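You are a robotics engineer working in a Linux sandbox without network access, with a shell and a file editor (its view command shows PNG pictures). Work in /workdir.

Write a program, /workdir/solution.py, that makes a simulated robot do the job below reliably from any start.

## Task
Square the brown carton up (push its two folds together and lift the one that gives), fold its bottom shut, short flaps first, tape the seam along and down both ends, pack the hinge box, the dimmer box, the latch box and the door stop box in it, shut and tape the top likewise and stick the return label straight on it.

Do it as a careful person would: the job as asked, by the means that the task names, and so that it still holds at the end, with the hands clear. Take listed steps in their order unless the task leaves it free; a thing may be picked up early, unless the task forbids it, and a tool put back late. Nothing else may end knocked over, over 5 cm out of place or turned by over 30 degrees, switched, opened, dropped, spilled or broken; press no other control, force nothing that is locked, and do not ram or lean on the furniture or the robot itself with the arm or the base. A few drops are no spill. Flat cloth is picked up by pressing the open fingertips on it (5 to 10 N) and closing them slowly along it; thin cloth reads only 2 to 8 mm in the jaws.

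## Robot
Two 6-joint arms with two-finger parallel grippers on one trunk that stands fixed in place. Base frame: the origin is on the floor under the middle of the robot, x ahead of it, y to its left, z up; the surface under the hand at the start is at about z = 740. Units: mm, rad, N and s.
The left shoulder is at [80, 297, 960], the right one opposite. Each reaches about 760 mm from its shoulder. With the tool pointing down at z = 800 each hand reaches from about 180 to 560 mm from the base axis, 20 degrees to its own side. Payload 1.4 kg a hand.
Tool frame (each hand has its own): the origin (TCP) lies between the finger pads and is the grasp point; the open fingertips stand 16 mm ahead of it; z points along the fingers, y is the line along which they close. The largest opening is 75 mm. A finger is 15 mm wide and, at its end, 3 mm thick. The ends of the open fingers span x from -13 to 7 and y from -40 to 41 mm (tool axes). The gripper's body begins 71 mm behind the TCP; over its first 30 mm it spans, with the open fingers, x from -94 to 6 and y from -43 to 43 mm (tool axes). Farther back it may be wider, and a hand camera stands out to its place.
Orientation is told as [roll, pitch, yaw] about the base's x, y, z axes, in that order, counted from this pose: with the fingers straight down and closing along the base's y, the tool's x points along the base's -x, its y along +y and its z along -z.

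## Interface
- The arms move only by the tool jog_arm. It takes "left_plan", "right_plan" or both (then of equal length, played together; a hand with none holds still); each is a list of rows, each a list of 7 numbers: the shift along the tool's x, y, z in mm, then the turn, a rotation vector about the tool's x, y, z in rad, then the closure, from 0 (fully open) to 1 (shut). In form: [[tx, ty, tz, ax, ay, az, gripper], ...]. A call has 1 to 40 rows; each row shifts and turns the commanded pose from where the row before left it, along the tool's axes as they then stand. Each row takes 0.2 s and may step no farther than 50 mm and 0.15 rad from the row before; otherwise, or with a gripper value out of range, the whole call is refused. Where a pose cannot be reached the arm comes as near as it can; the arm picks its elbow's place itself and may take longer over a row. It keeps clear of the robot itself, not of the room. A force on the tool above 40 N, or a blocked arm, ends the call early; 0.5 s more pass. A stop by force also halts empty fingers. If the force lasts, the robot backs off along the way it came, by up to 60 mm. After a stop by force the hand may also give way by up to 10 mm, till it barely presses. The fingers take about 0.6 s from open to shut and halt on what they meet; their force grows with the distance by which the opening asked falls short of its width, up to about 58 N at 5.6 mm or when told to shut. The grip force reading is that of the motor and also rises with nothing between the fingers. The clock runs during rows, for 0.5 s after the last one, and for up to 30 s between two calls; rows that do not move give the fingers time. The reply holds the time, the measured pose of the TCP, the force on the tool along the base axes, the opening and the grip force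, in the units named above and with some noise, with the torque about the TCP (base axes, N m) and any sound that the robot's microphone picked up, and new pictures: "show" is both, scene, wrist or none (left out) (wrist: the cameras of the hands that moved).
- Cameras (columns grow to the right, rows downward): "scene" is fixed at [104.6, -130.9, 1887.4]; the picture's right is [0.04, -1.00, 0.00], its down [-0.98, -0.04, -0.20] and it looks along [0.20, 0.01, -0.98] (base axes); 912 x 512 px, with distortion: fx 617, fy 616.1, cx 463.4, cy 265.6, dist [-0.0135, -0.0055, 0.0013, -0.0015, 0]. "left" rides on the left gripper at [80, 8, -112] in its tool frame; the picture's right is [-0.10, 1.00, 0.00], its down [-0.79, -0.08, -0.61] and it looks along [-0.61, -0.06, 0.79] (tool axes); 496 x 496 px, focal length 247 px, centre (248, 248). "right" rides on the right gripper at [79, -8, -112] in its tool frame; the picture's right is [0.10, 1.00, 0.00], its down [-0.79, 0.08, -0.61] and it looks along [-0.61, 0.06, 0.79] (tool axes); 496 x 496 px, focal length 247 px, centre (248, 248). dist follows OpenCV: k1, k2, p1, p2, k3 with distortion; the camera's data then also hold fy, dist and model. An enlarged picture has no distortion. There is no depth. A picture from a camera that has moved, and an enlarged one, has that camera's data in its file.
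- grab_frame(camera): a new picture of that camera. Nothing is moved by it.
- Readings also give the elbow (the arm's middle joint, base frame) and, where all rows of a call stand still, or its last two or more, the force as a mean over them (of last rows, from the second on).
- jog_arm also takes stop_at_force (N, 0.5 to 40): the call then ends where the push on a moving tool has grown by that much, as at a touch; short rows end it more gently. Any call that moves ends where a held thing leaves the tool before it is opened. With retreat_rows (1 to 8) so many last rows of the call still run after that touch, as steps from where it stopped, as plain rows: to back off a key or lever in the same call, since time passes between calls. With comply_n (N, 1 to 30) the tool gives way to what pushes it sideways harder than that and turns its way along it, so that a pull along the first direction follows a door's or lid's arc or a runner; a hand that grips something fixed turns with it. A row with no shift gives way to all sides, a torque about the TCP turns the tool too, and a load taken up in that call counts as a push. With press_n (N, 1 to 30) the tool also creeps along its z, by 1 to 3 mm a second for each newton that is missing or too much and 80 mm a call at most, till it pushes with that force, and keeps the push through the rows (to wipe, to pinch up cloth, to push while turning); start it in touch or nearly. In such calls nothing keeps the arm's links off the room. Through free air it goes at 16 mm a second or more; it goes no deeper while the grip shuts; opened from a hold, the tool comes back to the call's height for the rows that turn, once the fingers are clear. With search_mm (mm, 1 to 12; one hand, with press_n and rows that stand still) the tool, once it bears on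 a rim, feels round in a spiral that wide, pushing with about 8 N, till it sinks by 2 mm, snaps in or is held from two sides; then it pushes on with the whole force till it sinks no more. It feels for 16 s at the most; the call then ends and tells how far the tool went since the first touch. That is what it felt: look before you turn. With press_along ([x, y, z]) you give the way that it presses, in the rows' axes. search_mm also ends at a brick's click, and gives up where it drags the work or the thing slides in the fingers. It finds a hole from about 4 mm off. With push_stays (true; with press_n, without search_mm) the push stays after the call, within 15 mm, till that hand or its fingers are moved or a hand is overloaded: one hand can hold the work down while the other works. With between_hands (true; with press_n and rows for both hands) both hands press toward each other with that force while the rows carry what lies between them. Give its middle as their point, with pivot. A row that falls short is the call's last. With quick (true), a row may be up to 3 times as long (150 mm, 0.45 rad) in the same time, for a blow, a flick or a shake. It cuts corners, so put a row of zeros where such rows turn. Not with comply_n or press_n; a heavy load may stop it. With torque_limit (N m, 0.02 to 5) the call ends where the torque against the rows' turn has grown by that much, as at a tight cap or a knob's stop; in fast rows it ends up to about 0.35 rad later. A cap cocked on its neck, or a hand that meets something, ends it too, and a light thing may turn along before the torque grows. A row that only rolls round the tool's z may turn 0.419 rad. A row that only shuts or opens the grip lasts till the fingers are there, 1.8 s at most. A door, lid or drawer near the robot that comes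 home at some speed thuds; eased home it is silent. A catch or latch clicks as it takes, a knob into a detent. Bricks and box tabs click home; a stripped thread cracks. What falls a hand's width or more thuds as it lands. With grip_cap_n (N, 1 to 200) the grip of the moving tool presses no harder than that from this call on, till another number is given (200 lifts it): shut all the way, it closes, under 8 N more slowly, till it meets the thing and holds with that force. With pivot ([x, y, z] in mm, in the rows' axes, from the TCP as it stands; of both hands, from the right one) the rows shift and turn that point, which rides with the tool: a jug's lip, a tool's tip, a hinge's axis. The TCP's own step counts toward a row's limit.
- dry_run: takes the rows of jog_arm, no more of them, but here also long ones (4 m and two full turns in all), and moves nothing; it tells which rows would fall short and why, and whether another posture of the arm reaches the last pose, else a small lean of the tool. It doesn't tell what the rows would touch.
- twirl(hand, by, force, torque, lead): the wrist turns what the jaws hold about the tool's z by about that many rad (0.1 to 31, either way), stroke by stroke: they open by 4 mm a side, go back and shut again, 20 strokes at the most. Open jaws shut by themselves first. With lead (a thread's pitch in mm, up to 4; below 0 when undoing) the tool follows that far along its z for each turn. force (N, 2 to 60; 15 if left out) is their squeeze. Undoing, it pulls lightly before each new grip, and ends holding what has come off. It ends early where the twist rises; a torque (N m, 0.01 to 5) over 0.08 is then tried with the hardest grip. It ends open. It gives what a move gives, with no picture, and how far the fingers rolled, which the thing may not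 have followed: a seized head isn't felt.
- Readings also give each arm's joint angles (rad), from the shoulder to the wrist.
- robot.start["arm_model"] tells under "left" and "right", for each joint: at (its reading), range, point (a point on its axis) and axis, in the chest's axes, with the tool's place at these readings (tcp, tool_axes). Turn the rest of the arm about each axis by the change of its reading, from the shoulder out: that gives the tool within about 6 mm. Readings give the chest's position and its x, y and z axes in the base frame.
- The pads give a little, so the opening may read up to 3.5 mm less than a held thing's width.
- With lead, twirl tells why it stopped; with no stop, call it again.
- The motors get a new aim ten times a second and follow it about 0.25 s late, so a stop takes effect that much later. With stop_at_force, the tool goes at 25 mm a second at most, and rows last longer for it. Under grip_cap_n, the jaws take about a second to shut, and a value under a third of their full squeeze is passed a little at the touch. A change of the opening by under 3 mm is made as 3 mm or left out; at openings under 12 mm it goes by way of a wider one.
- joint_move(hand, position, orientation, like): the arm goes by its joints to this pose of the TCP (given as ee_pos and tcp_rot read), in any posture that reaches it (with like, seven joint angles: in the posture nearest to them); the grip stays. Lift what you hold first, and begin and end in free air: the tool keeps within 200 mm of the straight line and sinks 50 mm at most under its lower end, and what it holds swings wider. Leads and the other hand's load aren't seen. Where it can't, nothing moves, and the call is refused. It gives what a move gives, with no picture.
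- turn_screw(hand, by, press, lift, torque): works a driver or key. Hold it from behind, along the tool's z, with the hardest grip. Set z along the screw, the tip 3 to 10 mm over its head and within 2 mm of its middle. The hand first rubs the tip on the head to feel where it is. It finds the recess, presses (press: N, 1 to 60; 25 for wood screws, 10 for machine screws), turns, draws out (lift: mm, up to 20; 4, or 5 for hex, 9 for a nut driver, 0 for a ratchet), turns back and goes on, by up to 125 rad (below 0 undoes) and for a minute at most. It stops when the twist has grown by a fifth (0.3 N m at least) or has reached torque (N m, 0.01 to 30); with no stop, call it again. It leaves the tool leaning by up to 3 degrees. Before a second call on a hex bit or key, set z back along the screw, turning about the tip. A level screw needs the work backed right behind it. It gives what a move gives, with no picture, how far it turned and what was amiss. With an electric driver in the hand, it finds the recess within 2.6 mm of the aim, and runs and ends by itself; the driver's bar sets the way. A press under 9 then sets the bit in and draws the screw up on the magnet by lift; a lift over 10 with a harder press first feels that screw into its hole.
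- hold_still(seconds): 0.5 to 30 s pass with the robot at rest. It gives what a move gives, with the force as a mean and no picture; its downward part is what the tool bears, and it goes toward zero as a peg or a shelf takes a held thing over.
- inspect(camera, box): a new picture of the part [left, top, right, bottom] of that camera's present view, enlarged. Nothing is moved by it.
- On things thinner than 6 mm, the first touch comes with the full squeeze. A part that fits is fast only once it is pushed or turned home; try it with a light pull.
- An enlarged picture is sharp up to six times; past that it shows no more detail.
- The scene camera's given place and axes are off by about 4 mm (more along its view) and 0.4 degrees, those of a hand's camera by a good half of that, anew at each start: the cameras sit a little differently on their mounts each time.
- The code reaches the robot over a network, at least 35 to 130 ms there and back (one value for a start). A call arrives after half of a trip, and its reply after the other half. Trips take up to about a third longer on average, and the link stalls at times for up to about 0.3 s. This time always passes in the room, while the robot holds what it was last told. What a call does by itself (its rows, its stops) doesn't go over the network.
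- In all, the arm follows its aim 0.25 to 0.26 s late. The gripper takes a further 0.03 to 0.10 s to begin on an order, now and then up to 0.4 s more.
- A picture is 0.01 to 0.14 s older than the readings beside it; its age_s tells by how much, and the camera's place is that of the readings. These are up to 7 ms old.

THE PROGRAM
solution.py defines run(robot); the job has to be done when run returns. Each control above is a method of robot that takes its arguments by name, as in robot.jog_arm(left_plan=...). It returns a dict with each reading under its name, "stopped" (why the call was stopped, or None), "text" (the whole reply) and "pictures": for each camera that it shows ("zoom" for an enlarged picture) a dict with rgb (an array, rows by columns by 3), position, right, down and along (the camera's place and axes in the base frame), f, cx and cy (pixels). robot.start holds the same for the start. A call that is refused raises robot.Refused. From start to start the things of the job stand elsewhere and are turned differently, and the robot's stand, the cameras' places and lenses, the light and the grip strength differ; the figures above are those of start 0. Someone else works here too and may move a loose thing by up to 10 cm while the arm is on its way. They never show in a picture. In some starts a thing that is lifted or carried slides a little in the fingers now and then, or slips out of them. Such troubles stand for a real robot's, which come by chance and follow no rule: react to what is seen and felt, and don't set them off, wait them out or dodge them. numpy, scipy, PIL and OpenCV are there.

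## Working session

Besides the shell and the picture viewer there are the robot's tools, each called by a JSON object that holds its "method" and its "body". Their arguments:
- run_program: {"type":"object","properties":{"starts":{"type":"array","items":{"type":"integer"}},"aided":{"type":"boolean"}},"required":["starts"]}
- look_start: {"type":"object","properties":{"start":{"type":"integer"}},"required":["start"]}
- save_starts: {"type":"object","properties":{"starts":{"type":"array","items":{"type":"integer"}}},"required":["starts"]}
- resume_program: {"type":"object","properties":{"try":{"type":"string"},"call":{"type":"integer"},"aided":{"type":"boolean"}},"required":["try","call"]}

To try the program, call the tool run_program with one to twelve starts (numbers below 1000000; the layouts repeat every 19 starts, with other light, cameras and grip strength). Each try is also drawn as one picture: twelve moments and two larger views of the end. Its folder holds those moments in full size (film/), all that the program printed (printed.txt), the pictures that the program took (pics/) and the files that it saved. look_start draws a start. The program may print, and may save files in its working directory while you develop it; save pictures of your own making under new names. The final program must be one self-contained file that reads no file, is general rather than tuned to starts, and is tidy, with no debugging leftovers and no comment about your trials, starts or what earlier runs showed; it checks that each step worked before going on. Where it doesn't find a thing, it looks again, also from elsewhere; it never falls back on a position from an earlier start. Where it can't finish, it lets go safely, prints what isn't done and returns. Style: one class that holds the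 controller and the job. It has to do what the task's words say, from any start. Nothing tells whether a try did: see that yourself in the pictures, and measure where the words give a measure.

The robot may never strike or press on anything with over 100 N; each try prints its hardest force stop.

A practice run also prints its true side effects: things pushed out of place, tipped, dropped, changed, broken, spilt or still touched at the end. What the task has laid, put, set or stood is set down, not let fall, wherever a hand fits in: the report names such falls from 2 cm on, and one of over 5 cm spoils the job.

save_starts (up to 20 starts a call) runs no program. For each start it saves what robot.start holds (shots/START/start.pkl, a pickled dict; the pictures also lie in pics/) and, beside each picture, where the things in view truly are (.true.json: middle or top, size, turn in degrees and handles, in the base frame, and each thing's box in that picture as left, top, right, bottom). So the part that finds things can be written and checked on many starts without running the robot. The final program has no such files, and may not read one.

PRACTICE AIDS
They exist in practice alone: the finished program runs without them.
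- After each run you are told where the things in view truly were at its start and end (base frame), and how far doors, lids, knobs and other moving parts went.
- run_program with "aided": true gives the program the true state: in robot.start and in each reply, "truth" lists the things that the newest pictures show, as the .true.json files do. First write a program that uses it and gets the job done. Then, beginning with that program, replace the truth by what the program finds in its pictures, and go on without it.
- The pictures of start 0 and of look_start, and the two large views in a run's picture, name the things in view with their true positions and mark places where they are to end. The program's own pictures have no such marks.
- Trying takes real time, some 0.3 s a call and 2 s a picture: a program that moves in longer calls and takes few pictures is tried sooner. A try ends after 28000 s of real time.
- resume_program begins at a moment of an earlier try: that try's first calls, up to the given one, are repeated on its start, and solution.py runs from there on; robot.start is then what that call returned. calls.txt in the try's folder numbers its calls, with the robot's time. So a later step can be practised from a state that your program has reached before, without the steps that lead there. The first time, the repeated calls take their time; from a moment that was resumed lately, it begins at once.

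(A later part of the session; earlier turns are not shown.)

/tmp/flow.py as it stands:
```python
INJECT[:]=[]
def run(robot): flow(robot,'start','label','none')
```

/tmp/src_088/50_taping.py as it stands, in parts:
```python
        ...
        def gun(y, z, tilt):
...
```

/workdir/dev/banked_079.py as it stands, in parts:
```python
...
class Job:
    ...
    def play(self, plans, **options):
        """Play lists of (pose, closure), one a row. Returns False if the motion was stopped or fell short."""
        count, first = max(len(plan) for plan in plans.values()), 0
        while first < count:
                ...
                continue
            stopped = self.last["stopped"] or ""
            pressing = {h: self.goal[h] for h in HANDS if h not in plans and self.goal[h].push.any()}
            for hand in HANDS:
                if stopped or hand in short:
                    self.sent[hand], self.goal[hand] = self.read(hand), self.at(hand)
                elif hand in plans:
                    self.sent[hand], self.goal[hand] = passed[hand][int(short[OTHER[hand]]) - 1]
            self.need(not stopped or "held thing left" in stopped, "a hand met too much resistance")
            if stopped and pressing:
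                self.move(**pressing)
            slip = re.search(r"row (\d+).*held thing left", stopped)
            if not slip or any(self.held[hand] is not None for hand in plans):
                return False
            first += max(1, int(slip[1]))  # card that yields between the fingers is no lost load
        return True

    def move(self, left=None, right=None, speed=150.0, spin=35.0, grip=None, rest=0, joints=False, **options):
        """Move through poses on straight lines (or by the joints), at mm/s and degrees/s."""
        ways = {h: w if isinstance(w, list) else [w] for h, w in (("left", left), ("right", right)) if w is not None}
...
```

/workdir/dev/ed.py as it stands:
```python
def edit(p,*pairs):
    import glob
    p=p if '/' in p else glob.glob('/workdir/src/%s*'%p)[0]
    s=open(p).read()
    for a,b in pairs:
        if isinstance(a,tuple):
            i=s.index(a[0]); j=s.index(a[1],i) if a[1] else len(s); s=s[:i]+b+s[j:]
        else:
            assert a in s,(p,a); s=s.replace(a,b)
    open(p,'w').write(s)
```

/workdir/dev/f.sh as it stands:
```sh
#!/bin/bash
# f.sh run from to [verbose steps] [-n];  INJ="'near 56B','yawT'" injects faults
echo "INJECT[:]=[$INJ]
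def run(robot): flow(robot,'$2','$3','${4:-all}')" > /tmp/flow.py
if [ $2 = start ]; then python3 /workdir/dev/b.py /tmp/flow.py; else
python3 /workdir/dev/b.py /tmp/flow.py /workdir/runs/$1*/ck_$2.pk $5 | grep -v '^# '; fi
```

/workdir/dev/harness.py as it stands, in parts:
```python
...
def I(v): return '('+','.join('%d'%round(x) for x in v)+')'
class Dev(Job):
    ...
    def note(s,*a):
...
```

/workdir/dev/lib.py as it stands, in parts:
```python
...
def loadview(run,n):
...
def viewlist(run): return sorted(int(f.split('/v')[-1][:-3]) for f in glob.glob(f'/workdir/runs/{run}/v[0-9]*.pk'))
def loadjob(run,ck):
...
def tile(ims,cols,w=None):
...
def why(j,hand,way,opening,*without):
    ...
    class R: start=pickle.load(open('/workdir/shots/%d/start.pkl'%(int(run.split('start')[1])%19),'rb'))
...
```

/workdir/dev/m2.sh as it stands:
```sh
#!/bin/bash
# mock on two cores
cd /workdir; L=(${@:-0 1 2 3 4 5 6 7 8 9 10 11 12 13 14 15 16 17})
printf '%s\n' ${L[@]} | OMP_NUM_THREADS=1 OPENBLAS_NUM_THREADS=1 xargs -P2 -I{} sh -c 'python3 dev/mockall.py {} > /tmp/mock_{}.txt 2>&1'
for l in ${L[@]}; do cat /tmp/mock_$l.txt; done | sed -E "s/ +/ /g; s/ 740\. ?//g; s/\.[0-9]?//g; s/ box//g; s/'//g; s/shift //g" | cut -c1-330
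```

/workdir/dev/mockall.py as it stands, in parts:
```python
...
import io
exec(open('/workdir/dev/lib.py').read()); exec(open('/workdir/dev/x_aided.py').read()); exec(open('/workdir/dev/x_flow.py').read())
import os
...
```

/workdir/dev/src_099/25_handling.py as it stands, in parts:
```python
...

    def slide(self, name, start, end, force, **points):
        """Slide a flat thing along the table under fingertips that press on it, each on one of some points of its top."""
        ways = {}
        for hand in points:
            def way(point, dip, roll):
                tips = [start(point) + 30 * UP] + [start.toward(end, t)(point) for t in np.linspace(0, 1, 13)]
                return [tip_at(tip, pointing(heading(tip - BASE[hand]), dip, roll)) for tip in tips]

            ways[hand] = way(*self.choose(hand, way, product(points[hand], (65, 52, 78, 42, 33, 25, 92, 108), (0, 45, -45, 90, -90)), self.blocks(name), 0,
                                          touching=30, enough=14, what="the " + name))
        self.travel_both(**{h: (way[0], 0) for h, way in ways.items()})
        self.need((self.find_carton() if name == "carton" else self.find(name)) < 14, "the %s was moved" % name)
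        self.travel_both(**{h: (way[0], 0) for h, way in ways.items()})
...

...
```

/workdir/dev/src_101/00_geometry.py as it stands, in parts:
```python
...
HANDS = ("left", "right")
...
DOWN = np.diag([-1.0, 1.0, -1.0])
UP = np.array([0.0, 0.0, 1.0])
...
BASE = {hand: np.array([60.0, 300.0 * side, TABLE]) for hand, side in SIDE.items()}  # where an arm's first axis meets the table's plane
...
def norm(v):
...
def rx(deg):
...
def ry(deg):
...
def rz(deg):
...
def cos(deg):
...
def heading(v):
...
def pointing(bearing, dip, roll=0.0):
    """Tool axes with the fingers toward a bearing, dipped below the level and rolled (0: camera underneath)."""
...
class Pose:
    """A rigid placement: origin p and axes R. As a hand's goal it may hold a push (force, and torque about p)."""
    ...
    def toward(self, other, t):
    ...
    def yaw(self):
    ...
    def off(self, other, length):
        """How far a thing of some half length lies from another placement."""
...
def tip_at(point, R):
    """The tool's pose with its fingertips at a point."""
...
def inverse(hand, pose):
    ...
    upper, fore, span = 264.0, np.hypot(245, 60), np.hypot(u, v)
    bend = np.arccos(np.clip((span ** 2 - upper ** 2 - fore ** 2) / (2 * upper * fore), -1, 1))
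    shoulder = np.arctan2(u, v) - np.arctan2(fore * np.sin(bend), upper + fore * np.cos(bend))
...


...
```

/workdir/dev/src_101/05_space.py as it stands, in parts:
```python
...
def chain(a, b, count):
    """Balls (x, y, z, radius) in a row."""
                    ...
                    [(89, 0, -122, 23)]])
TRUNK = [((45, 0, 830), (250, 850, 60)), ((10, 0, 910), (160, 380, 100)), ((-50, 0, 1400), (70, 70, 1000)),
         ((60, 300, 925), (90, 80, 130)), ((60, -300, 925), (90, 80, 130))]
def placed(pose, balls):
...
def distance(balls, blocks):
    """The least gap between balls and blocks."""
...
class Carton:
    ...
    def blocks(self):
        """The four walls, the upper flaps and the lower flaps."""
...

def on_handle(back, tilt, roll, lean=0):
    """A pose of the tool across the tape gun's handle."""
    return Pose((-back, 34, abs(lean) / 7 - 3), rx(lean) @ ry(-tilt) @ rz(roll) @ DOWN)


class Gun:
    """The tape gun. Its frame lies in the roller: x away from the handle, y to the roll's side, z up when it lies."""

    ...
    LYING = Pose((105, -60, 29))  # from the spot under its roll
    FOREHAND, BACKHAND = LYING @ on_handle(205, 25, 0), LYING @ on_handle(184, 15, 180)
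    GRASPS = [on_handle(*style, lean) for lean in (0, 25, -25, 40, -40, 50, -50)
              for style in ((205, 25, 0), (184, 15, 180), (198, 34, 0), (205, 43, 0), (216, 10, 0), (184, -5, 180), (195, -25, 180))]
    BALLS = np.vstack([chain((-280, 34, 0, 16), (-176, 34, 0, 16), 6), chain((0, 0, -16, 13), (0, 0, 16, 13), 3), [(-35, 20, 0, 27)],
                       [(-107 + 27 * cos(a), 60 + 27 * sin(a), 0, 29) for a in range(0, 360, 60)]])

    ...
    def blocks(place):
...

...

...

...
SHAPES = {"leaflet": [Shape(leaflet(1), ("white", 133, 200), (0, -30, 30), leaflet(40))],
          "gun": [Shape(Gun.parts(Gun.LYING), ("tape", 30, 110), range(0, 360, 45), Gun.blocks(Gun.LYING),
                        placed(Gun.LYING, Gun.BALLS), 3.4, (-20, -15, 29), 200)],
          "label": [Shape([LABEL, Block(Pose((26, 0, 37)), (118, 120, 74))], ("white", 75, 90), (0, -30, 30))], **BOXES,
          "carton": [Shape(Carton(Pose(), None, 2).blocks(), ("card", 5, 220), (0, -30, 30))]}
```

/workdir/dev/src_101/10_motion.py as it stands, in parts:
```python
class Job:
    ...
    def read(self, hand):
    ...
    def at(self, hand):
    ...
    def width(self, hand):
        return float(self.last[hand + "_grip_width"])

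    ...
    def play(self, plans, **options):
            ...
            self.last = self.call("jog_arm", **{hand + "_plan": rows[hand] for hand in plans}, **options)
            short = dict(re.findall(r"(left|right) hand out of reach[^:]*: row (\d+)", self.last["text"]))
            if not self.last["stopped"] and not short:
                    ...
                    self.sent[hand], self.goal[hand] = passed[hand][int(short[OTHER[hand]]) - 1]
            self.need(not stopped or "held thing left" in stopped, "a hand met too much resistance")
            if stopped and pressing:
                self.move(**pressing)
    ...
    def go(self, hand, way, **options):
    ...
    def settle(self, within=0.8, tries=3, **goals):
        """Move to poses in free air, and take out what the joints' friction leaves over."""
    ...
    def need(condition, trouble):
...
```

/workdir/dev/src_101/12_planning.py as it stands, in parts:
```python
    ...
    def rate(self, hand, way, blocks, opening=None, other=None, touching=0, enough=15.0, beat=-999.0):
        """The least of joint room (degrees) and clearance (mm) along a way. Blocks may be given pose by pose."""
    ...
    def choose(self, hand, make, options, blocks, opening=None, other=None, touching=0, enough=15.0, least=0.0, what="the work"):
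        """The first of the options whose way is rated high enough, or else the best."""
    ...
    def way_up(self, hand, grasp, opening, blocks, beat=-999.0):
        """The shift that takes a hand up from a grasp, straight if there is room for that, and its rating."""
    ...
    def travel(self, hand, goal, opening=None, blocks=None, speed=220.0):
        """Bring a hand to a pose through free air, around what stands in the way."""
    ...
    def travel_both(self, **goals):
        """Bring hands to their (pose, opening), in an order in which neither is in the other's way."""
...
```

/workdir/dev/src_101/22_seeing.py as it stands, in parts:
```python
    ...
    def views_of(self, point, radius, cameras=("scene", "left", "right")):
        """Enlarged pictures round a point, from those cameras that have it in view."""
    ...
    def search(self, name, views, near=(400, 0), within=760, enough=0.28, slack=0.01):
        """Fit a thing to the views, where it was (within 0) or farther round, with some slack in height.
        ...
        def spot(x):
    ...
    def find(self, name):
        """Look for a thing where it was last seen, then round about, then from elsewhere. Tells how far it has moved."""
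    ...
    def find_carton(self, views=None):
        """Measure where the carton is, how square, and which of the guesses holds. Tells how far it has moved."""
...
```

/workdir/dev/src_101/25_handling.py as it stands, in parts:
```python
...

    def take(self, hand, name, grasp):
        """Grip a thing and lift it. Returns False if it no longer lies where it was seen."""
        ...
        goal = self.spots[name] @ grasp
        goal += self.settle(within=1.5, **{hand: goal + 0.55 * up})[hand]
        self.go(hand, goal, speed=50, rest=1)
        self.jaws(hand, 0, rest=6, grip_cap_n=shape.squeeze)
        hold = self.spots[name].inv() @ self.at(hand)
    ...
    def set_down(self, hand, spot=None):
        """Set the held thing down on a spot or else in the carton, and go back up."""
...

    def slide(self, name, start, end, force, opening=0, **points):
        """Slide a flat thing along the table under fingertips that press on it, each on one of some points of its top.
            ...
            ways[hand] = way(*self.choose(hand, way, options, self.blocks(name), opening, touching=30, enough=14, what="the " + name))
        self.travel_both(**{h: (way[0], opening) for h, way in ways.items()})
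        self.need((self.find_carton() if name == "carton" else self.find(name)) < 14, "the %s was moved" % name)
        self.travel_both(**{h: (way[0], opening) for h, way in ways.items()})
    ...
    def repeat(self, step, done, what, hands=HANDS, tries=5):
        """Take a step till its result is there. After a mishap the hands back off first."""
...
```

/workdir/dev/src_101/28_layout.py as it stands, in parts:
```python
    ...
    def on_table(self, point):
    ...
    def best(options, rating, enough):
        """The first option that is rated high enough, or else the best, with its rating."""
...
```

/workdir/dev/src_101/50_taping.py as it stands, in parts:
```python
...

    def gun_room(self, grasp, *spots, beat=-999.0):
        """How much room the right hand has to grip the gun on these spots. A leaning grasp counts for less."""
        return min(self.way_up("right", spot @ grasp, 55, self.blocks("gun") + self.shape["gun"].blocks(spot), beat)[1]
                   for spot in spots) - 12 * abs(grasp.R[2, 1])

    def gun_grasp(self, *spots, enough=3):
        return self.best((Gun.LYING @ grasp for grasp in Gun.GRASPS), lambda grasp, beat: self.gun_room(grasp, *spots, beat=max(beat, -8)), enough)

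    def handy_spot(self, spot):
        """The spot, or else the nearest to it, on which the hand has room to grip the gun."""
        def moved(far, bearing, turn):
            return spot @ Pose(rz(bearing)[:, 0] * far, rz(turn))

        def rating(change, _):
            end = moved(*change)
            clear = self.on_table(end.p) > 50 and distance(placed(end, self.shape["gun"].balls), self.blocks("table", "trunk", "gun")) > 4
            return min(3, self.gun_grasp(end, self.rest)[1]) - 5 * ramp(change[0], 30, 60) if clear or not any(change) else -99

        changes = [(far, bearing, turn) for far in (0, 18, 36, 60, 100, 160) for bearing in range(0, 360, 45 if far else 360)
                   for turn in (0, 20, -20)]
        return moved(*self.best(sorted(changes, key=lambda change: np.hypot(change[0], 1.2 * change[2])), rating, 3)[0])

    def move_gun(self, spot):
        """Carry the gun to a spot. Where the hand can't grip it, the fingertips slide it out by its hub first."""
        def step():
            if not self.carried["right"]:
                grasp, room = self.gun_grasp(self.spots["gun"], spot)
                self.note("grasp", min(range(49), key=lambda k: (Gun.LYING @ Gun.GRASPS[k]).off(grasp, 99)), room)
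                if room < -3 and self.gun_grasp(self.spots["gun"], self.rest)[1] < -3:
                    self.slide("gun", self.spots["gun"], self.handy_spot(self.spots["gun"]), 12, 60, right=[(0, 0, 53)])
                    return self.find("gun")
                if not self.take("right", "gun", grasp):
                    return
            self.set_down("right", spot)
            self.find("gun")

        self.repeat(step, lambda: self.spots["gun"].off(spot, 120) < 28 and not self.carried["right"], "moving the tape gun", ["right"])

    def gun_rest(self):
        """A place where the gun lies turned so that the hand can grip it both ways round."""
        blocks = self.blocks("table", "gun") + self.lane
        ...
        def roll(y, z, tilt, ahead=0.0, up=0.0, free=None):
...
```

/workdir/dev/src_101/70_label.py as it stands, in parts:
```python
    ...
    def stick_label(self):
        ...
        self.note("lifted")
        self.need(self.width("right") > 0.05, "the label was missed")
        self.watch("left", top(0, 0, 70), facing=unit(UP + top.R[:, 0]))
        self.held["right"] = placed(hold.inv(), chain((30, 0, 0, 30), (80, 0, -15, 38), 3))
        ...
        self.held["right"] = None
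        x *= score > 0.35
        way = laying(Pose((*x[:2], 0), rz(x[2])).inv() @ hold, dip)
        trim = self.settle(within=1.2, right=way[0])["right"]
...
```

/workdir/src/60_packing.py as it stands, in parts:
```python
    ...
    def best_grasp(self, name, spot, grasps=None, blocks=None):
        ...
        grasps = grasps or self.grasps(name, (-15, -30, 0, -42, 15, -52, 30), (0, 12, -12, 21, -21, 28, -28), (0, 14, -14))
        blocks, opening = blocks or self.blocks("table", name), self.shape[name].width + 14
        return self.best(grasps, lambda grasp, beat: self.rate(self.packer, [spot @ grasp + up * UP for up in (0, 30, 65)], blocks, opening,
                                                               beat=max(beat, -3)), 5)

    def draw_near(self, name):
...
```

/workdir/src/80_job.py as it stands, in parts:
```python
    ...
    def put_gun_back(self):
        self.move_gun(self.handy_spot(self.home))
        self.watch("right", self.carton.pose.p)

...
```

```bash
cd /workdir && cat > /tmp/e.py <<'E'
exec(open('/workdir/dev/ed.py').read())
edit('00',('(2 * upper * fore), -1, 1))','(2 * upper * fore), -1, cos(7)))'))
edit('05',
('TRUNK = [((45, 0, 830), (250, 850, 60))','TRUNK = [((45, 0, 830), (262, 870, 60))'),
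('''def on_handle(back, tilt, roll, lean=0):
    """A pose of the tool across the tape gun's handle."""
    return Pose((-back, 34, abs(lean) / 7 - 3), rx(lean) @ ry(-tilt) @ rz(roll) @ DOWN)
''','''def on_handle(back, tilt, roll):
    """A pose of the tool across the tape gun's handle, from the spot under its roll."""
    return Pose((-back, -26, 26), ry(-tilt) @ rz(roll) @ DOWN)
'''),
(('    FOREHAND, BACKHAND = LYING','    BALLS = np.vstack([chain((-280'),
'''    GRASPS = [on_handle(*style) for style in ((100, 25, 0), (79, 15, 180), (93, 34, 0), (100, 43, 0), (111, 10, 0), (79, -5, 180), (90, -25, 180))]
    FOREHAND, BACKHAND = GRASPS[:2]
'''))
edit('10',
(('            short = dict(re.findall','            self.need(not stopped or'),
'''            stopped = self.last["stopped"]
            short = re.findall(r"(left|right) hand out of reach[^:]*: row (\\d+)(.*short by [0-3]\\.)?", self.last["text"])
            if not stopped and not short:
                first += 40
                continue
            self.adrift = set(HANDS)
            if not stopped:
                row, far_off = int(short[0][1]), [hand for hand, _, slightly in short if not slightly]
                for hand in plans:
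                    self.sent[hand], self.goal[hand] = (self.read(hand), self.at(hand)) if hand in far_off else passed[hand][row - 1]
                if far_off:
                    return False
                first += row
                continue
            pressing = {h: self.goal[h] for h in HANDS if h not in plans and self.goal[h].push.any()}
            for hand in HANDS:
                self.sent[hand], self.goal[hand] = self.read(hand) if hand in plans else before[hand], self.at(hand)
'''),
('''            self.need(not stopped or "held thing left" in stopped, "a hand met too much resistance")
            if stopped and pressing:''','''            self.need("held thing left" in stopped, "a hand met too much resistance")
            if pressing:'''))
edit('25',
(('    def take(self, hand, name, grasp):','        goal += self.settle(within=1.5'),
'''    def gape(self, name, grasp):
        """How wide the fingers open for a grasp."""
        return min(75, max(55, self.shape[name].width + 16 + 50 * abs(grasp.R[2, 1])))

    def take(self, hand, name, grasp):
        """Grip a thing and lift it. Returns False if it is seen to lie elsewhere, so that the grasp has to be planned anew."""
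        goal, opening = self.spots[name] @ grasp, self.gape(name, grasp)
        up, room = self.way_up(hand, goal, opening, self.blocks())
        self.travel(hand, goal + up, opening)
        moved, goal = self.find(name), self.spots[name] @ grasp
        if moved > 20 or self.rate(hand, [goal, goal + up], self.blocks(), opening) < min(room, 2) - 6:
            return False
        self.travel(hand, goal + up, opening)
'''),
('grip_cap_n=shape.squeeze','grip_cap_n=self.shape[name].squeeze'))
edit('60',
('''        blocks, opening = blocks or self.blocks("table", name), self.shape[name].width + 14
        return self.best(grasps, lambda grasp, beat: self.rate(self.packer, [spot @ grasp + up * UP for up in (0, 30, 65)], blocks, opening,
                                                               beat=max(beat, -3)), 5)
''','''        blocks = blocks or self.blocks("table", name)
        return self.best(grasps, lambda grasp, beat: self.rate(self.packer, [spot @ grasp + up * UP for up in (0, 30, 65)], blocks,
                                                               self.gape(name, grasp) - 2, beat=max(beat, -3)), 5)
'''))
edit('50',
(('    def gun_room(','    def gun_rest('),
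'''    def gun_room(self, grasp, *spots, beat=-999.0):
        """How much room the right hand has to grip the gun on these spots."""
        return min(self.way_up("right", spot @ grasp, 55, self.blocks("gun") + self.shape["gun"].blocks(spot), beat)[1] for spot in spots)

    def gun_grasp(self, *spots):
        return self.best(Gun.GRASPS, lambda grasp, beat: self.gun_room(grasp, *spots, beat=max(beat, -8)), 3)

    def handy_spot(self, spot):
        """The spot, or else the nearest to it, on which the hand has room to grip the gun."""
        def moved(far, bearing, turn):
            return spot @ Pose(rz(bearing)[:, 0] * far, rz(turn))

        def rating(change, _):
            end = moved(*change)
            clear = self.on_table(end.p) > 50 and distance(placed(end, self.shape["gun"].balls), self.blocks("table", "trunk", "gun")) > 6
            return self.gun_grasp(end, spot.toward(end, 0.7), self.rest)[1] if clear else -99

        if self.gun_grasp(spot, self.rest)[1] >= -1:
            return spot
        changes = [(far, bearing, turn) for far in (0, 18, 36, 60, 100, 160) for bearing in range(0, 360, 45 if far else 360)
                   for turn in (0, 18, -18, 30, -30, 42, -42)]
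        return moved(*self.best(sorted(changes, key=lambda change: np.hypot(change[0], 1.2 * change[2])), rating, 3)[0])

    def slide_gun(self, spot):
        """Slide and turn the gun with the fingertips on its hub."""
        self.slide("gun", self.spots["gun"], spot, 12, 60, right=[(0, 0, 53)])
        self.find("gun")

    def move_gun(self, spot):
        """Carry the gun to a spot. Where the hand can't grip it, it is slid out first."""
        def step():
            if not self.carried["right"]:
                handy = self.handy_spot(self.spots["gun"])
                if handy is not self.spots["gun"]:
                    return self.slide_gun(handy)
                grasp, room = self.gun_grasp(handy, spot)
                self.note("grasp", Gun.GRASPS.index(grasp), room)
                if not self.take("right", "gun", grasp):
                    return
            self.set_down("right", spot)
            self.find("gun")

        self.repeat(step, lambda: self.spots["gun"].off(spot, 120) < 28 and not self.carried["right"], "moving the tape gun", ["right"], 7)

'''))
edit('80',
('''        self.move_gun(self.handy_spot(self.home))
''','''        def home():
            return self.spots["gun"].off(self.home, 70) < 32

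        if not home():
            self.move_gun(self.handy_spot(self.home))
        self.repeat(lambda: self.slide_gun(self.home), home, "sliding the tape gun home", ["right"], 3)
'''))
edit('70',
('''        self.need(self.width("right") > 0.05, "the label was missed")
''',''),
('''        x *= score > 0.35
''','''        feeder = self.spots["label"].p
        self.need(score > 0.35 or not self.search("label", self.views_of(feeder, 170), feeder, 0, 0.5), "the label was missed")
        x *= score > 0.35
'''))
E
python3 /tmp/e.py; sed -n '/def play/,/def move/p' src/10_motion.py; cat > /tmp/t.py <<'E'
exec(open('/workdir/dev/lib.py').read())
for run in ('102_start75','100_start18'):
    j=loadjob(run,'sq'); j.note=lambda *a:0; j.shape={n:SHAPES[n][0] for n in j.shape}; j.last={h+'_grip_width':75 for h in HANDS}
    j.rest=j.gun_rest(); t=time.time(); s=j.spots['gun']; h=j.handy_spot(s); g,r=j.gun_grasp(h,j.rest)
    print(I(s.p),s.yaw(),I(h.p),h.yaw(),Gun.GRASPS.index(g),r,time.time()-t); why(j,'right',[h@g],55,'gun','table')
E
python3 /tmp/t.py
```

```text
    def play(self, plans, **options):
        """Play lists of (pose, closure), one a row. Returns False if the motion was stopped or fell short."""
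        count, first = max(len(plan) for plan in plans.values()), 0
        while first < count:
            rows, passed = {hand: [] for hand in plans}, {hand: [] for hand in plans}
            for (hand, plan), i in product(plans.items(), range(first, min(count, first + 40))):
                rows[hand].append(self.row(hand, *plan[min(i, len(plan) - 1)]))
                passed[hand].append((self.sent[hand], self.goal[hand]))
            before = {hand: self.read(hand) for hand in HANDS}
            self.last = self.call("jog_arm", **{hand + "_plan": rows[hand] for hand in plans}, **options)
            stopped = self.last["stopped"]
            short = re.findall(r"(left|right) hand out of reach[^:]*: row (\d+)(.*short by [0-3]\.)?", self.last["text"])
            if not stopped and not short:
                first += 40
                continue
            self.adrift = set(HANDS)
            if not stopped:
                row, far_off = int(short[0][1]), [hand for hand, _, slightly in short if not slightly]
                for hand in plans:
                    self.sent[hand], self.goal[hand] = (self.read(hand), self.at(hand)) if hand in far_off else passed[hand][row - 1]
                if far_off:
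                    return False
                first += row
                continue
            pressing = {h: self.goal[h] for h in HANDS if h not in plans and self.goal[h].push.any()}
            for hand in HANDS:
                self.sent[hand], self.goal[hand] = self.read(hand) if hand in plans else before[hand], self.at(hand)
            self.need("held thing left" in stopped, "a hand met too much resistance")
            if pressing:
                self.move(**pressing)
            slip = re.search(r"row (\d+).*held thing left", stopped)
            if not slip or any(self.held[hand] is not None for hand in plans):
                return False
            first += max(1, int(slip[1]))  # card that yields between the fingers is no lost load
        return True

    def move(self, left=None, right=None, speed=150.0, spin=35.0, grip=None, rest=0, joints=False, **options):
(39,-487,740) -44.20028290540469 (3,-487,740) -2.2002829054046904 1 9.148843145549563 3.6416776180267334
(-77,-510,766) room 13 (-137,32,123,36,79,44) label 23
(39,-487,740) -43.72562499242536 (3,-488,740) -1.7256249924253593 1 9.148849644909888 3.710535764694214
(-76,-512,766) room 13 (-137,32,123,36,79,44) label 22
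```

```bash
cd /workdir && cat > /tmp/e.py <<'E'
exec(open('/workdir/dev/ed.py').read())
edit('10',(r'short by [0-3]\.)?',r'short by [0-3]\.\d mm and 0\.0)?'))
edit('80',('off(self.home, 70) < 32','off(self.home, 90) < 30'))
E
python3 /tmp/e.py; dev/m2.sh $(seq 0 18) | grep -E '^==|!!|rror|While' | cut -c1-120 | grep -B1 -E '!!|rror|While' | cut -c1-100 | grep -v '^--'; dev/f.sh 102_start75 sq label none -n
```

```text
== 0 951 s, cpu 14 [spots (425,5,22) (455,-20,57) (405,85,18), door stop [417 430] 20 5, latch [469 
!! grasp 4 1
== 8 853 s, cpu 13 [spots (425,5,22) (455,-20,57) (405,85,18), rest [ 340 -300] 50 15, label 20 32 [
!! grasp 4 1
== 15 886 s, cpu 15 [spots (475,5,22) (485,-20,57) (475,85,18), rest [ 420 -300] -50 14, door stop [
 !! room right -3 call 254
== 18 1114 s, cpu 34 [spots (425,-45,22) (455,-20,57) (405,-85,-18), dimmer [ 202 -652] -68 7, hinge
!! grasp 1 9
 !! room left -0 call 180
 !! room left -1 call 181
 !! room left -1 call 182
 !! room left -0 call 183
resume at call 243
```

{"method": "resume_program", "body": {"try": "102_start75", "call": 243, "aided": true}}

```text
start 75: the program ran to its end; ended at 534 s after 168 calls; force stops 0; side effects: none; picture: runs/103_start75/film.png
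truly, at the start (base frame, mm): hinge box middle [347.0, 65.0, 754.0], turned -134.0 degrees; brown carton inside top [243.0, -140.0, 828.0], turned -133.0 degrees; dimmer box middle [461.0, -278.0, 759.0], turned -146.0 degrees; latch box middle [417.0, 6.0, 756.0], turned -101.0 degrees; door stop box middle [578.0, -145.0, 757.0], turned 43.0 degrees; return label middle [-12.0, -621.0, 815.0], turned -133.0 degrees; leaflet middle [475.0, -476.0, 873.0], turned -133.0 degrees; brown carton left top flap middle [365.0, -207.0, 749.0], turned to 0.0 degrees (shut 90.0, open 0.0); brown carton front top flap middle [344.0, -235.0, 742.0], turned to 0.0 degrees (shut 90.0, open 0.0); brown carton back top flap middle [228.0, -359.0, 752.0], turned to 0.0 degrees (shut 90.0, open 0.0); brown carton left wall middle [300.0, -145.0, 749.0], turned to 2.0 degrees (shut 90.0, open 0.0); brown carton back wall middle [159.0, -295.0, 752.0], turned to 178.0 degrees (shut 90.0, open 0.0); brown carton left bottom flap middle [235.0, -84.0, 749.0], turned to 0.0 degrees (shut 90.0, open 0.0); brown carton front bottom flap middle [208.0, -107.0, 742.0], turned to 0.0 degrees (shut 90.0, open 0.0); brown carton back bottom flap middle [91.0, -230.0, 752.0], turned to 0.0 degrees (shut 90.0, open 0.0); red tape gun middle [21.0, -468.0, 769.0], turned -41.0 degrees
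truly, at the end (base frame, mm): hinge box middle [135.0, -733.0, 754.0], turned 99.0 degrees; dimmer box middle [227.0, -644.0, 759.0], turned 115.0 degrees; latch box middle [220.0, -807.0, 756.0], turned 66.0 degrees; door stop box middle [589.0, -205.0, 757.0], turned -70.0 degrees; return label middle [-12.0, -621.0, 815.0], turned -133.0 degrees; red tape gun middle [1.0, -497.0, 769.0], turned -22.0 degrees; label feeder middle [7.0, -639.0, 777.0], turned -133.0 degrees; brown carton left bottom flap middle [342.0, 120.0, 828.0], turned to -0.0 degrees (shut 90.0, open 0.0); brown carton left wall middle [432.0, 110.0, 828.0], turned to 82.5 degrees (shut 90.0, open 0.0); brown carton back bottom flap middle [324.0, -11.0, 914.0], turned to 0.0 degrees (shut 90.0, open 0.0); brown carton back wall middle [417.0, -22.0, 914.0], turned to 97.5 degrees (shut 90.0, open 0.0); brown carton left top flap middle [521.0, 100.0, 828.0], turned to -0.1 degrees (shut 90.0, open 0.0); brown carton back top flap middle [510.0, -32.0, 914.0], turned to 0.4 degrees (shut 90.0, open 0.0); brown carton front bottom flap middle [326.0, 10.0, 742.0], turned to 0.0 degrees (shut 90.0, open 0.0); brown carton right bottom flap middle [315.0, -122.0, 828.0], turned to -0.0 degrees (shut 90.0, open 0.0); leaflet middle [476.0, -477.0, 873.0], turned -134.0 degrees
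truly, parts that move: brown carton left top flap turns from 90 (shut) to 0 (open) degrees: 0 at the start, -0.1 to 0 on the way, -0.1 at the end; brown carton front top flap turns from 90 (shut) to 0 (open) degrees: 0 at the start, 0 to 0.3 on the way, 0.2 at the end; brown carton back top flap turns from 90 (shut) to 0 (open) degrees: 0 at the start, 0 to 0.5 on the way, 0.4 at the end; brown carton left wall turns from 90 (shut) to 0 (open) degrees: 2 at the start, 2 to 135 on the way, 82.5 at the end; brown carton back wall turns from 90 (shut) to 0 (open) degrees: 178 at the start, 45 to 178 on the way, 97.5 at the end; brown carton left bottom flap turns from 90 (shut) to 0 (open) degrees: 0 at the start, 0 to 0 on the way, -0 at the end; brown carton front bottom flap turns from 90 (shut) to 0 (open) degrees: 0 at the start, 0 to 0 on the way, 0 at the end; brown carton back bottom flap turns from 90 (shut) to 0 (open) degrees: 0 at the start, 0 to 0 on the way, 0 at the end
  gun moved 39.1 #267
  gun moved 31.9 #291
  gun moved 18.6 #315
  gun moved 19.1 #339
  gun moved 19.1 #363
  gun moved 19.7 #387
  gun moved 17.7 #411
FAILED in stand #411 Failed('moving the tape gun did not succeed') [('move_gun', 1950), ('repeat', 1417)]
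```

```bash
cd /workdir && grep -E 'search|slide (1|7|13) ' runs/103_start75/notes.txt | head -24 | sed 's/|l e[^|]*//' | cut -c1-100; python3 - <<'E'
exec(open('/workdir/dev/lib.py').read())
run='103_start75'
tile([loadview(run,n).rgb for n in (247,267,271,291,295,315)],3,400)
E
```

```text
#247 search gun 0 [  38.1 -483.4  -44.1    0. ] 64.0 |r e(1,-2,2) P(0,0,0) w60
#249 slide 1 |r e(0,-4,-4) P(0,0,-12) w60
#250 slide 1 |r e(-1,-4,0) P(0,0,-12) w60
#256 slide 7 |r e(1,5,0) P(-2,0,-12) w60
#262 slide 13 |r e(0,0,0) P(-2,-1,-12) w60
#263 slide 13 |r e(0,0,0) P(-2,-1,-12) w60
#267 search gun 0 [  13.1 -493.   -34.6    0. ] 67.7 |r e(0,-1,1) P(0,0,0) w60
#271 search gun 0 [  13.2 -492.8  -35.2    0. ] 72.0 |r e(0,-1,0) P(0,0,0) w60
#273 slide 1 |r e(0,3,-3) P(0,0,-12) w60
#274 slide 1 |r e(0,3,0) P(0,0,-12) w60
#280 slide 7 |r e(1,5,0) P(0,-2,-12) w60
#286 slide 13 |r e(1,-2,0) P(-1,-3,-12) w60
#287 slide 13 |r e(1,-3,0) P(-1,-3,-12) w60
#291 search gun 0 [  12.6 -494.   -32.8    0. ] 77.0 |r e(0,0,0) P(0,0,0) w60
#295 search gun 0 [  12.4 -494.3  -33.4    0. ] 75.0 |r e(0,-2,1) P(0,0,0) w60
#297 slide 1 |r e(0,4,-3) P(0,0,-12) w60
#298 slide 1 |r e(1,3,0) P(0,0,-12) w60
#304 slide 7 |r e(-2,5,1) P(1,-2,-12) w60
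#310 slide 13 |r e(-2,0,0) P(2,-2,-12) w60
#311 slide 13 |r e(-2,0,0) P(2,-2,-12) w60
#315 search gun 0 [  22.9 -500.7  -30.1    0. ] 73.5 |r e(0,-1,0) P(0,0,0) w60
#319 search gun 0 [  21.5 -500.1  -30.7    0. ] 71.7 |r e(2,-3,2) P(0,0,0) w60
#321 slide 1 |r e(2,2,-3) P(0,0,-12) w60
#322 slide 1 |r e(1,1,0) P(0,0,-12) w60
```

View /tmp/m.png

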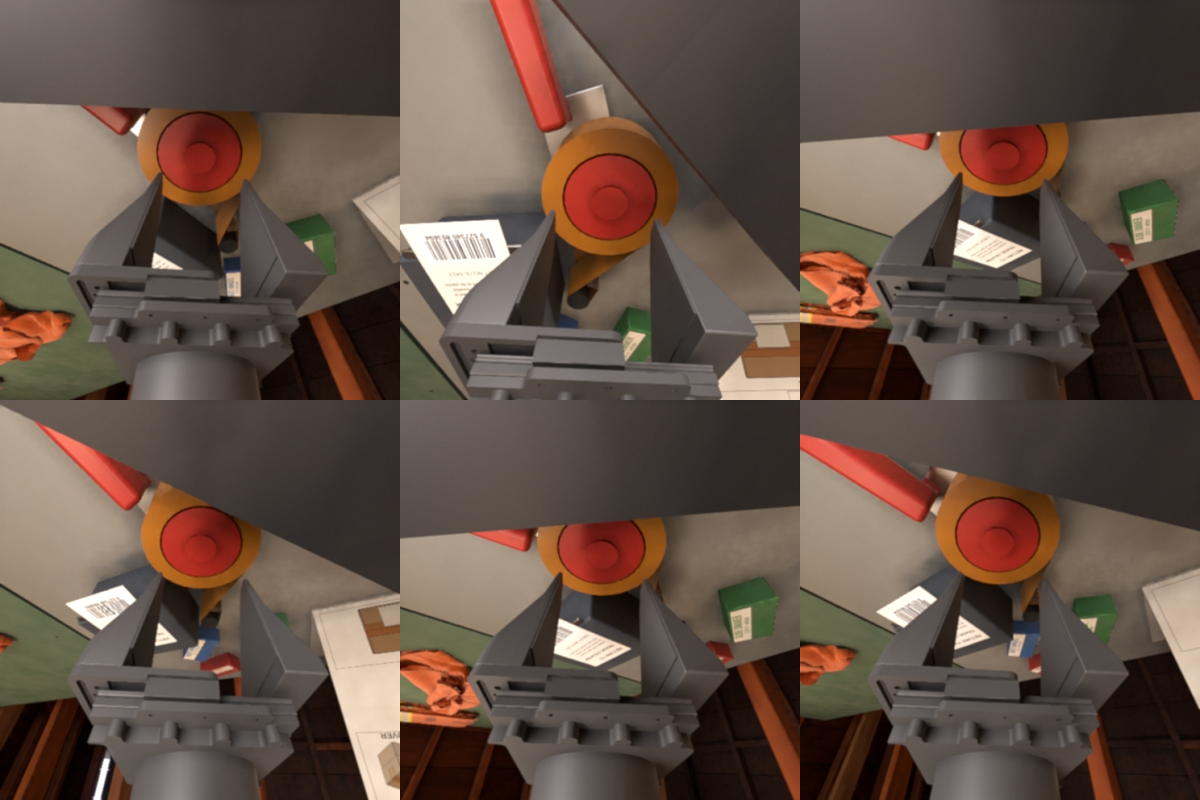

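```bash
cd /workdir && cat > /tmp/e.py <<'E'
exec(open('/workdir/dev/ed.py').read())
edit('25',
(('    def slide(self','        self.need((self.find_carton()'),
'''    def slide(self, name, start, end, force, **points):
        """Slide a flat thing along the table under fingertips that press on it, each on one of some points of its top."""
        ways = {}
        for hand in points:
            def way(point, dip, roll):
                spots = [start + 30 * UP] + [start.toward(end, t) for t in np.linspace(0, 1, 13)]
                return [tip_at(spot(point), pointing(heading(spot(point) - BASE[hand]), dip, roll)) for spot in spots]

            options = product(points[hand], (65, 52, 78, 42, 33, 25, 92, 108), (0, 45, -45, 90, -90))
            ways[hand] = way(*self.choose(hand, way, options, self.blocks(name), 0, touching=30, enough=14, what="the " + name))
        self.travel_both(**{h: (way[0], 0) for h, way in ways.items()})
'''),
('''        self.travel_both(**{h: (way[0], opening) for h, way in ways.items()})
''','''        self.travel_both(**{h: (way[0], 0) for h, way in ways.items()})
'''))
edit('50',
('''        """Slide and turn the gun with the fingertips on its hub."""
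        self.slide("gun", self.spots["gun"], spot, 12, 60, right=[(0, 0, 53)])
''','''        """Slide the gun toward a spot by its hub or its roller, whichever has farther to go."""
        point = max((0, 0, 58), Gun.LYING(0, 0, 27), key=lambda point: norm(spot(point) - self.spots["gun"](point)))
        self.slide("gun", self.spots["gun"], spot, 6, right=[point])
'''))
E
python3 /tmp/e.py; grep -n "self.slide(" src/*; dev/m2.sh 18 | cut -c1-150; dev/f.sh 102_start75 sq label none -n
```

```text
src/30_squaring.py:37:        self.slide("carton", start, end, 12, left=[(x, 90, 9) for x in (30, 80, -30)], right=[(x, y, 12) for y in (-230, -180, -130, -80) for x in (30, 100)])
src/50_taping.py:30:        self.slide("gun", self.spots["gun"], spot, 6, right=[point])
src/60_packing.py:25:        self.slide(name, start, self.best(ends, rating, 5)[0], 6, **{self.packer: [shape.looks[0].size * UP]})
== 18 1112 s, cpu 33 [spots (425,-45,22) (455,-20,57) (405,-85,-18), dimmer [ 202 -652] -68 7, hinge [ 106 -737] -84 10, latch [ 188 -814] -116 6, doo
!! grasp 1 9
 !! room left -0 call 180
 !! room left -1 call 181
 !! room left -1 call 182
 !! room left -0 call 183
resume at call 243
```

{"method": "resume_program", "body": {"try": "102_start75", "call": 243, "aided": true}}

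```text
start 75: the program ran to its end; ended at 1455 s after 875 calls; force stops 0; side effects: none; picture: runs/104_start75/film.png
truly, at the start (base frame, mm): hinge box middle [347.0, 65.0, 754.0], turned -134.0 degrees; brown carton inside top [243.0, -140.0, 828.0], turned -133.0 degrees; dimmer box middle [461.0, -278.0, 759.0], turned -146.0 degrees; latch box middle [417.0, 6.0, 756.0], turned -101.0 degrees; door stop box middle [578.0, -145.0, 757.0], turned 43.0 degrees; return label middle [-12.0, -621.0, 815.0], turned -133.0 degrees; leaflet middle [475.0, -476.0, 873.0], turned -133.0 degrees; brown carton left top flap middle [365.0, -207.0, 749.0], turned to 0.0 degrees (shut 90.0, open 0.0); brown carton front top flap middle [344.0, -235.0, 742.0], turned to 0.0 degrees (shut 90.0, open 0.0); brown carton back top flap middle [228.0, -359.0, 752.0], turned to 0.0 degrees (shut 90.0, open 0.0); brown carton left wall middle [300.0, -145.0, 749.0], turned to 2.0 degrees (shut 90.0, open 0.0); brown carton back wall middle [159.0, -295.0, 752.0], turned to 178.0 degrees (shut 90.0, open 0.0); brown carton left bottom flap middle [235.0, -84.0, 749.0], turned to 0.0 degrees (shut 90.0, open 0.0); brown carton front bottom flap middle [208.0, -107.0, 742.0], turned to 0.0 degrees (shut 90.0, open 0.0); brown carton back bottom flap middle [91.0, -230.0, 752.0], turned to 0.0 degrees (shut 90.0, open 0.0); red tape gun middle [21.0, -468.0, 769.0], turned -41.0 degrees
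truly, at the end (base frame, mm): brown carton middle [499.0, 79.0, 792.0], turned -30.0 degrees; return label middle [-12.0, -621.0, 815.0], turned -133.0 degrees; label feeder middle [7.0, -639.0, 777.0], turned -133.0 degrees; red tape gun middle [10.0, -494.0, 769.0], turned -33.0 degrees; brown carton left top flap middle [388.0, 43.0, 839.0], turned to 90.0 degrees (shut 90.0, open 0.0); brown carton left wall middle [351.0, 64.0, 792.0], turned to 89.2 degrees (shut 90.0, open 0.0); brown carton front top flap middle [477.0, 41.0, 843.0], turned to 90.3 degrees (shut 90.0, open 0.0); brown carton left bottom flap middle [388.0, 43.0, 745.0], turned to 89.7 degrees (shut 90.0, open 0.0); brown carton back top flap middle [435.0, -35.0, 843.0], turned to 90.2 degrees (shut 90.0, open 0.0); leaflet middle [476.0, -477.0, 873.0], turned -134.0 degrees; brown carton right top flap middle [524.0, -37.0, 839.0], turned to 90.0 degrees (shut 90.0, open 0.0); brown carton back wall middle [414.0, -72.0, 792.0], turned to 90.8 degrees (shut 90.0, open 0.0)
truly, parts that move: brown carton left top flap turns from 90 (shut) to 0 (open) degrees: 0 at the start, -0.3 to 127.9 on the way, 90 at the end; brown carton front top flap turns from 90 (shut) to 0 (open) degrees: 0 at the start, -17.3 to 90.3 on the way, 90.3 at the end; brown carton back top flap turns from 90 (shut) to 0 (open) degrees: 0 at the start, -16.7 to 90.3 on the way, 90.2 at the end; brown carton left wall turns from 90 (shut) to 0 (open) degrees: 2 at the start, 2 to 92.6 on the way, 89.2 at the end; brown carton back wall turns from 90 (shut) to 0 (open) degrees: 178 at the start, 87.3 to 178 on the way, 90.8 at the end; brown carton left bottom flap turns from 90 (shut) to 0 (open) degrees: 0 at the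 start, 0 to 140.6 on the way, 89.7 at the end; brown carton front bottom flap turns from 90 (shut) to 0 (open) degrees: 0 at the start, -24.3 to 90.3 on the way, 90 at the end; brown carton back bottom flap turns from 90 (shut) to 0 (open) degrees: 0 at the start, -17.2 to 90.3 on the way, 90 at the end
  search #266 gun False sc-46 
  search #266 gun False sc-46 
  gun moved 66.7 #268
  gun moved 41.9 #291
  search #314 gun False sc29 
  gun moved 49.3 #314
  gun moved 20.8 #318
  [319] the gun was moved
While moving the tape gun, the gun was moved.
  gun moved 10.3 #344
!! grasp 1 0
While moving the tape gun, no free way for the right arm.
  gun moved 16.7 #371
!! grasp 1 8
# left a short flap [14] -0 (0.0s)
  !! room left -0.1 call 428
  !! room left -1.6 call 429
  !! room left -1.6 call 430
  !! room left -0.4 call 431
  search #692 hinge box True sc84 (-29,-5,-3)
  search #718 hinge box False sc34 
  hinge box moved 17.0 #721
  search #744 latch box True sc79 (-33,-10,-2)
  door stop box moved 12.6 #776
  search #841 hinge box False sc33 
  hinge box moved 10.9 #844
!! grasp 1 9
  gun moved 47.3 #1070
  gun moved 28.6 #1094
  gun moved 31.2 #1118
FAILED in home #1118 Failed('sliding the tape gun home did not succeed') [('repeat', 1415)]
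```

```bash
cd /workdir && grep -E 'search gun|slide (1|4|7|10|13) ' runs/104_start75/notes.txt | awk '{n=substr($1,2)+0} n<372||n>1040' | sed 's/|l e[^|]*//; s/  */ /g; s/P(0,0,0)//; s/|r//; s/ w0//; s/slide/s/; s/search gun//' | cut -c1-60 | paste -sd' ' | fold -w 3000; python3 - <<'E'
exec(open('/workdir/dev/lib.py').read())
run='104_start75'
N=[n for n in viewlist(run) if (n<320 or 1040<n<1100) and loadview(run,n).name=='right']; print(N)
tile([loadview(run,n).rgb for n in N][:12],4,310)
E
```

```text
#247  0 [ 38.2 -486.4 -44.7 0. ] 85.6  e(0,0,2)  #249 s 1  e(0,17,-13) P(0,0,-6) #250 s 1  e(-3,0,0) P(-1,-3,-6) #253 s 4  e(0,-4,-1) P(1,-1,-6) #256 s 7  e(3,-2,0) P(1,1,-6) #259 s 10  e(1,-2,0) P(1,3,-6) #262 s 13  e(1,-3,0) P(1,4,-6) #263 s 13  e(2,-1,0) P(1,4,-6) #266  0 [ 3.4 -487.4 -2.2 0. ] -46.5  e(-1,1,-2)  #266  0 [ 3.4 -487.4 -2.2 0. ] -46.5  e(-1,1,-2)  #268  160 [ 42.4 -464.3 333.6 -0. ] 58.5  e(-1,1,-2)  #271  0 [ 42.3 -464.4 -26.9 -0. ] 69.3  e(0,0,0)  #273 s 1  e(-3,6,-5) P(0,0,-6) #274 s 1  e(-2,6,0) P(0,0,-6) #277 s 4  e(1,-1,-2) P(1,-1,-6) #280 s 7  e(0,-7,0) P(2,0,-6) #283 s 10  e(2,-4,0) P(2,1,-6) #286 s 13  e(1,5,-2) P(1,1,-6) #287 s 13  e(1,4,0) P(1,1,-6) #291  0 [ 50.8 -455.7 -12.5 -0. ] 41.6  e(-2,-1,-1)  #294  0 [ 48.9 -455.7 -13.1 -0. ] 64.7  e(-2,-1,0)  #296 s 1  e(-4,7,-5) P(0,0,-6) #297 s 1  e(-4,7,0) P(0,-1,-6) #300 s 4  e(-2,1,0) P(1,-1,-6) #303 s 7  e(2,-6,0) P(1,-1,-6) #306 s 10  e(-1,-6,0) P(1,1,-6) #309 s 13  e(1,-2,0) P(1,2,-6) #310 s 13  e(0,-2,0) P(1,2,-6) #314  0 [ 52.5 -453.7 -26.3 -0. ] 29.8  e(-1,0,-2)  #314  0 [ 52.3 -454.7 -25.3 -2.4] 31.0  e(-1,0,-2)  #318  0 [ 52.4 -452.3 -8.6 -0. ] 37.1  e(-1,-3,0)  #324  0 [ 50.9 -453.1 -9.2 -0. ] 62.7  e(-1,-2,1)  #326 s 1  e(-3,5,-4) P(0,0,-6) #327 s 1  e(-3,5,0) P(0,0,-6) #330 s 4  e(0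,-4,-1) P(1,-1,-6) #333 s 7  e(-1,-4,0) P(2,1,-6) #336 s 10  e(0,-1,0) P(2,2,-6) #339 s 13  e(0,-1,0) P(2,2,-6) #340 s 13  e(0,-1,0) P(2,2,-6) #344  0 [ 58.6 -450. 3.5 -0. ] 51.7  e(-2,0,-1)  #348  0 [ 58. -450.6 2.6 -0. ] 71.7  e(0,-2,-1)  w54 #371  0 [ 60.8 -464.2 0.1 -0. ] 67.2  e(1,0,-1)  w45 #1047  0 [ 8.6 -487.6 -3.1 0. ] 65.4  e(0,0,1)  w45 #1050  0 [ 9.1 -488.6 -3.2 -0. ] 73.3  e(-2,0,1)  #1052 s 1  e(-5,18,-10) P(0,0,-6) #1053 s 1  e(1,-6,2) P(0,-4,-6) #1056 s 4  e(0,0,0) P(0,-3,-6) #1059 s 7  e(0,-2,0) P(0,-3,-6) #1062 s 10  e(1,0,-1) P(0,-2,-6) #1065 s 13  e(2,-2,0) P(-1,-2,-6) #1066 s 13  e(2,-2,0) P(-1,-2,-6) #1070  0 [ 18.2 -513.4 -32.1 0. ] 78.6  e(-3,2,-1)  #1074  0 [ 17.7 -512.5 -32.2 0. ] 47.1  e(-2,1,0)  #1076 s 1  e(-3,0,-4) P(0,0,-6) #1077 s 1  e(-2,0,0) P(0,0,-6) #1080 s 4  e(-4,-5,0) P(2,0,-6) #1083 s 7  e(1,-4,0) P(3,1,-6) #1086 s 10  e(1,-1,0) P(3,2,-6) #1089 s 13  e(0,-1,-1) P(2,2,-6) #1090 s 13  e(0,0,0) P(2,2,-6) #1094  0 [ 33.5 -493.8 -26.4 0. ] 51.5  e(-1,2,-1)  #1098  0 [ 34.8 -497.1 -27.1 -0. ] 51.3  e(-3,0,2)  #1100 s 1  e(-5,17,-9) P(0,0,-6) #1101 s 1  e(-1,2,-2) P(1,-3,-6) #1104 s 4  e(3,-1,-1) P(1,-3,-6) #1107 s 7  e(1,-1,0) P(0,-2,-6) #1110 s 10  e(1,-1,0) P(0,-1,-6) #1113 s 13  e(1,-1,0) P(-1,-1,-6) #1114 s 13  e(1,-1,0) P(-1,-1,-6) #1118  0 [ 27. -507.1 -37.3 0. ] 54.3  e(-1,2,-1) 
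[247, 291, 314, 318, 1047, 1070, 1074, 1094, 1098]
```

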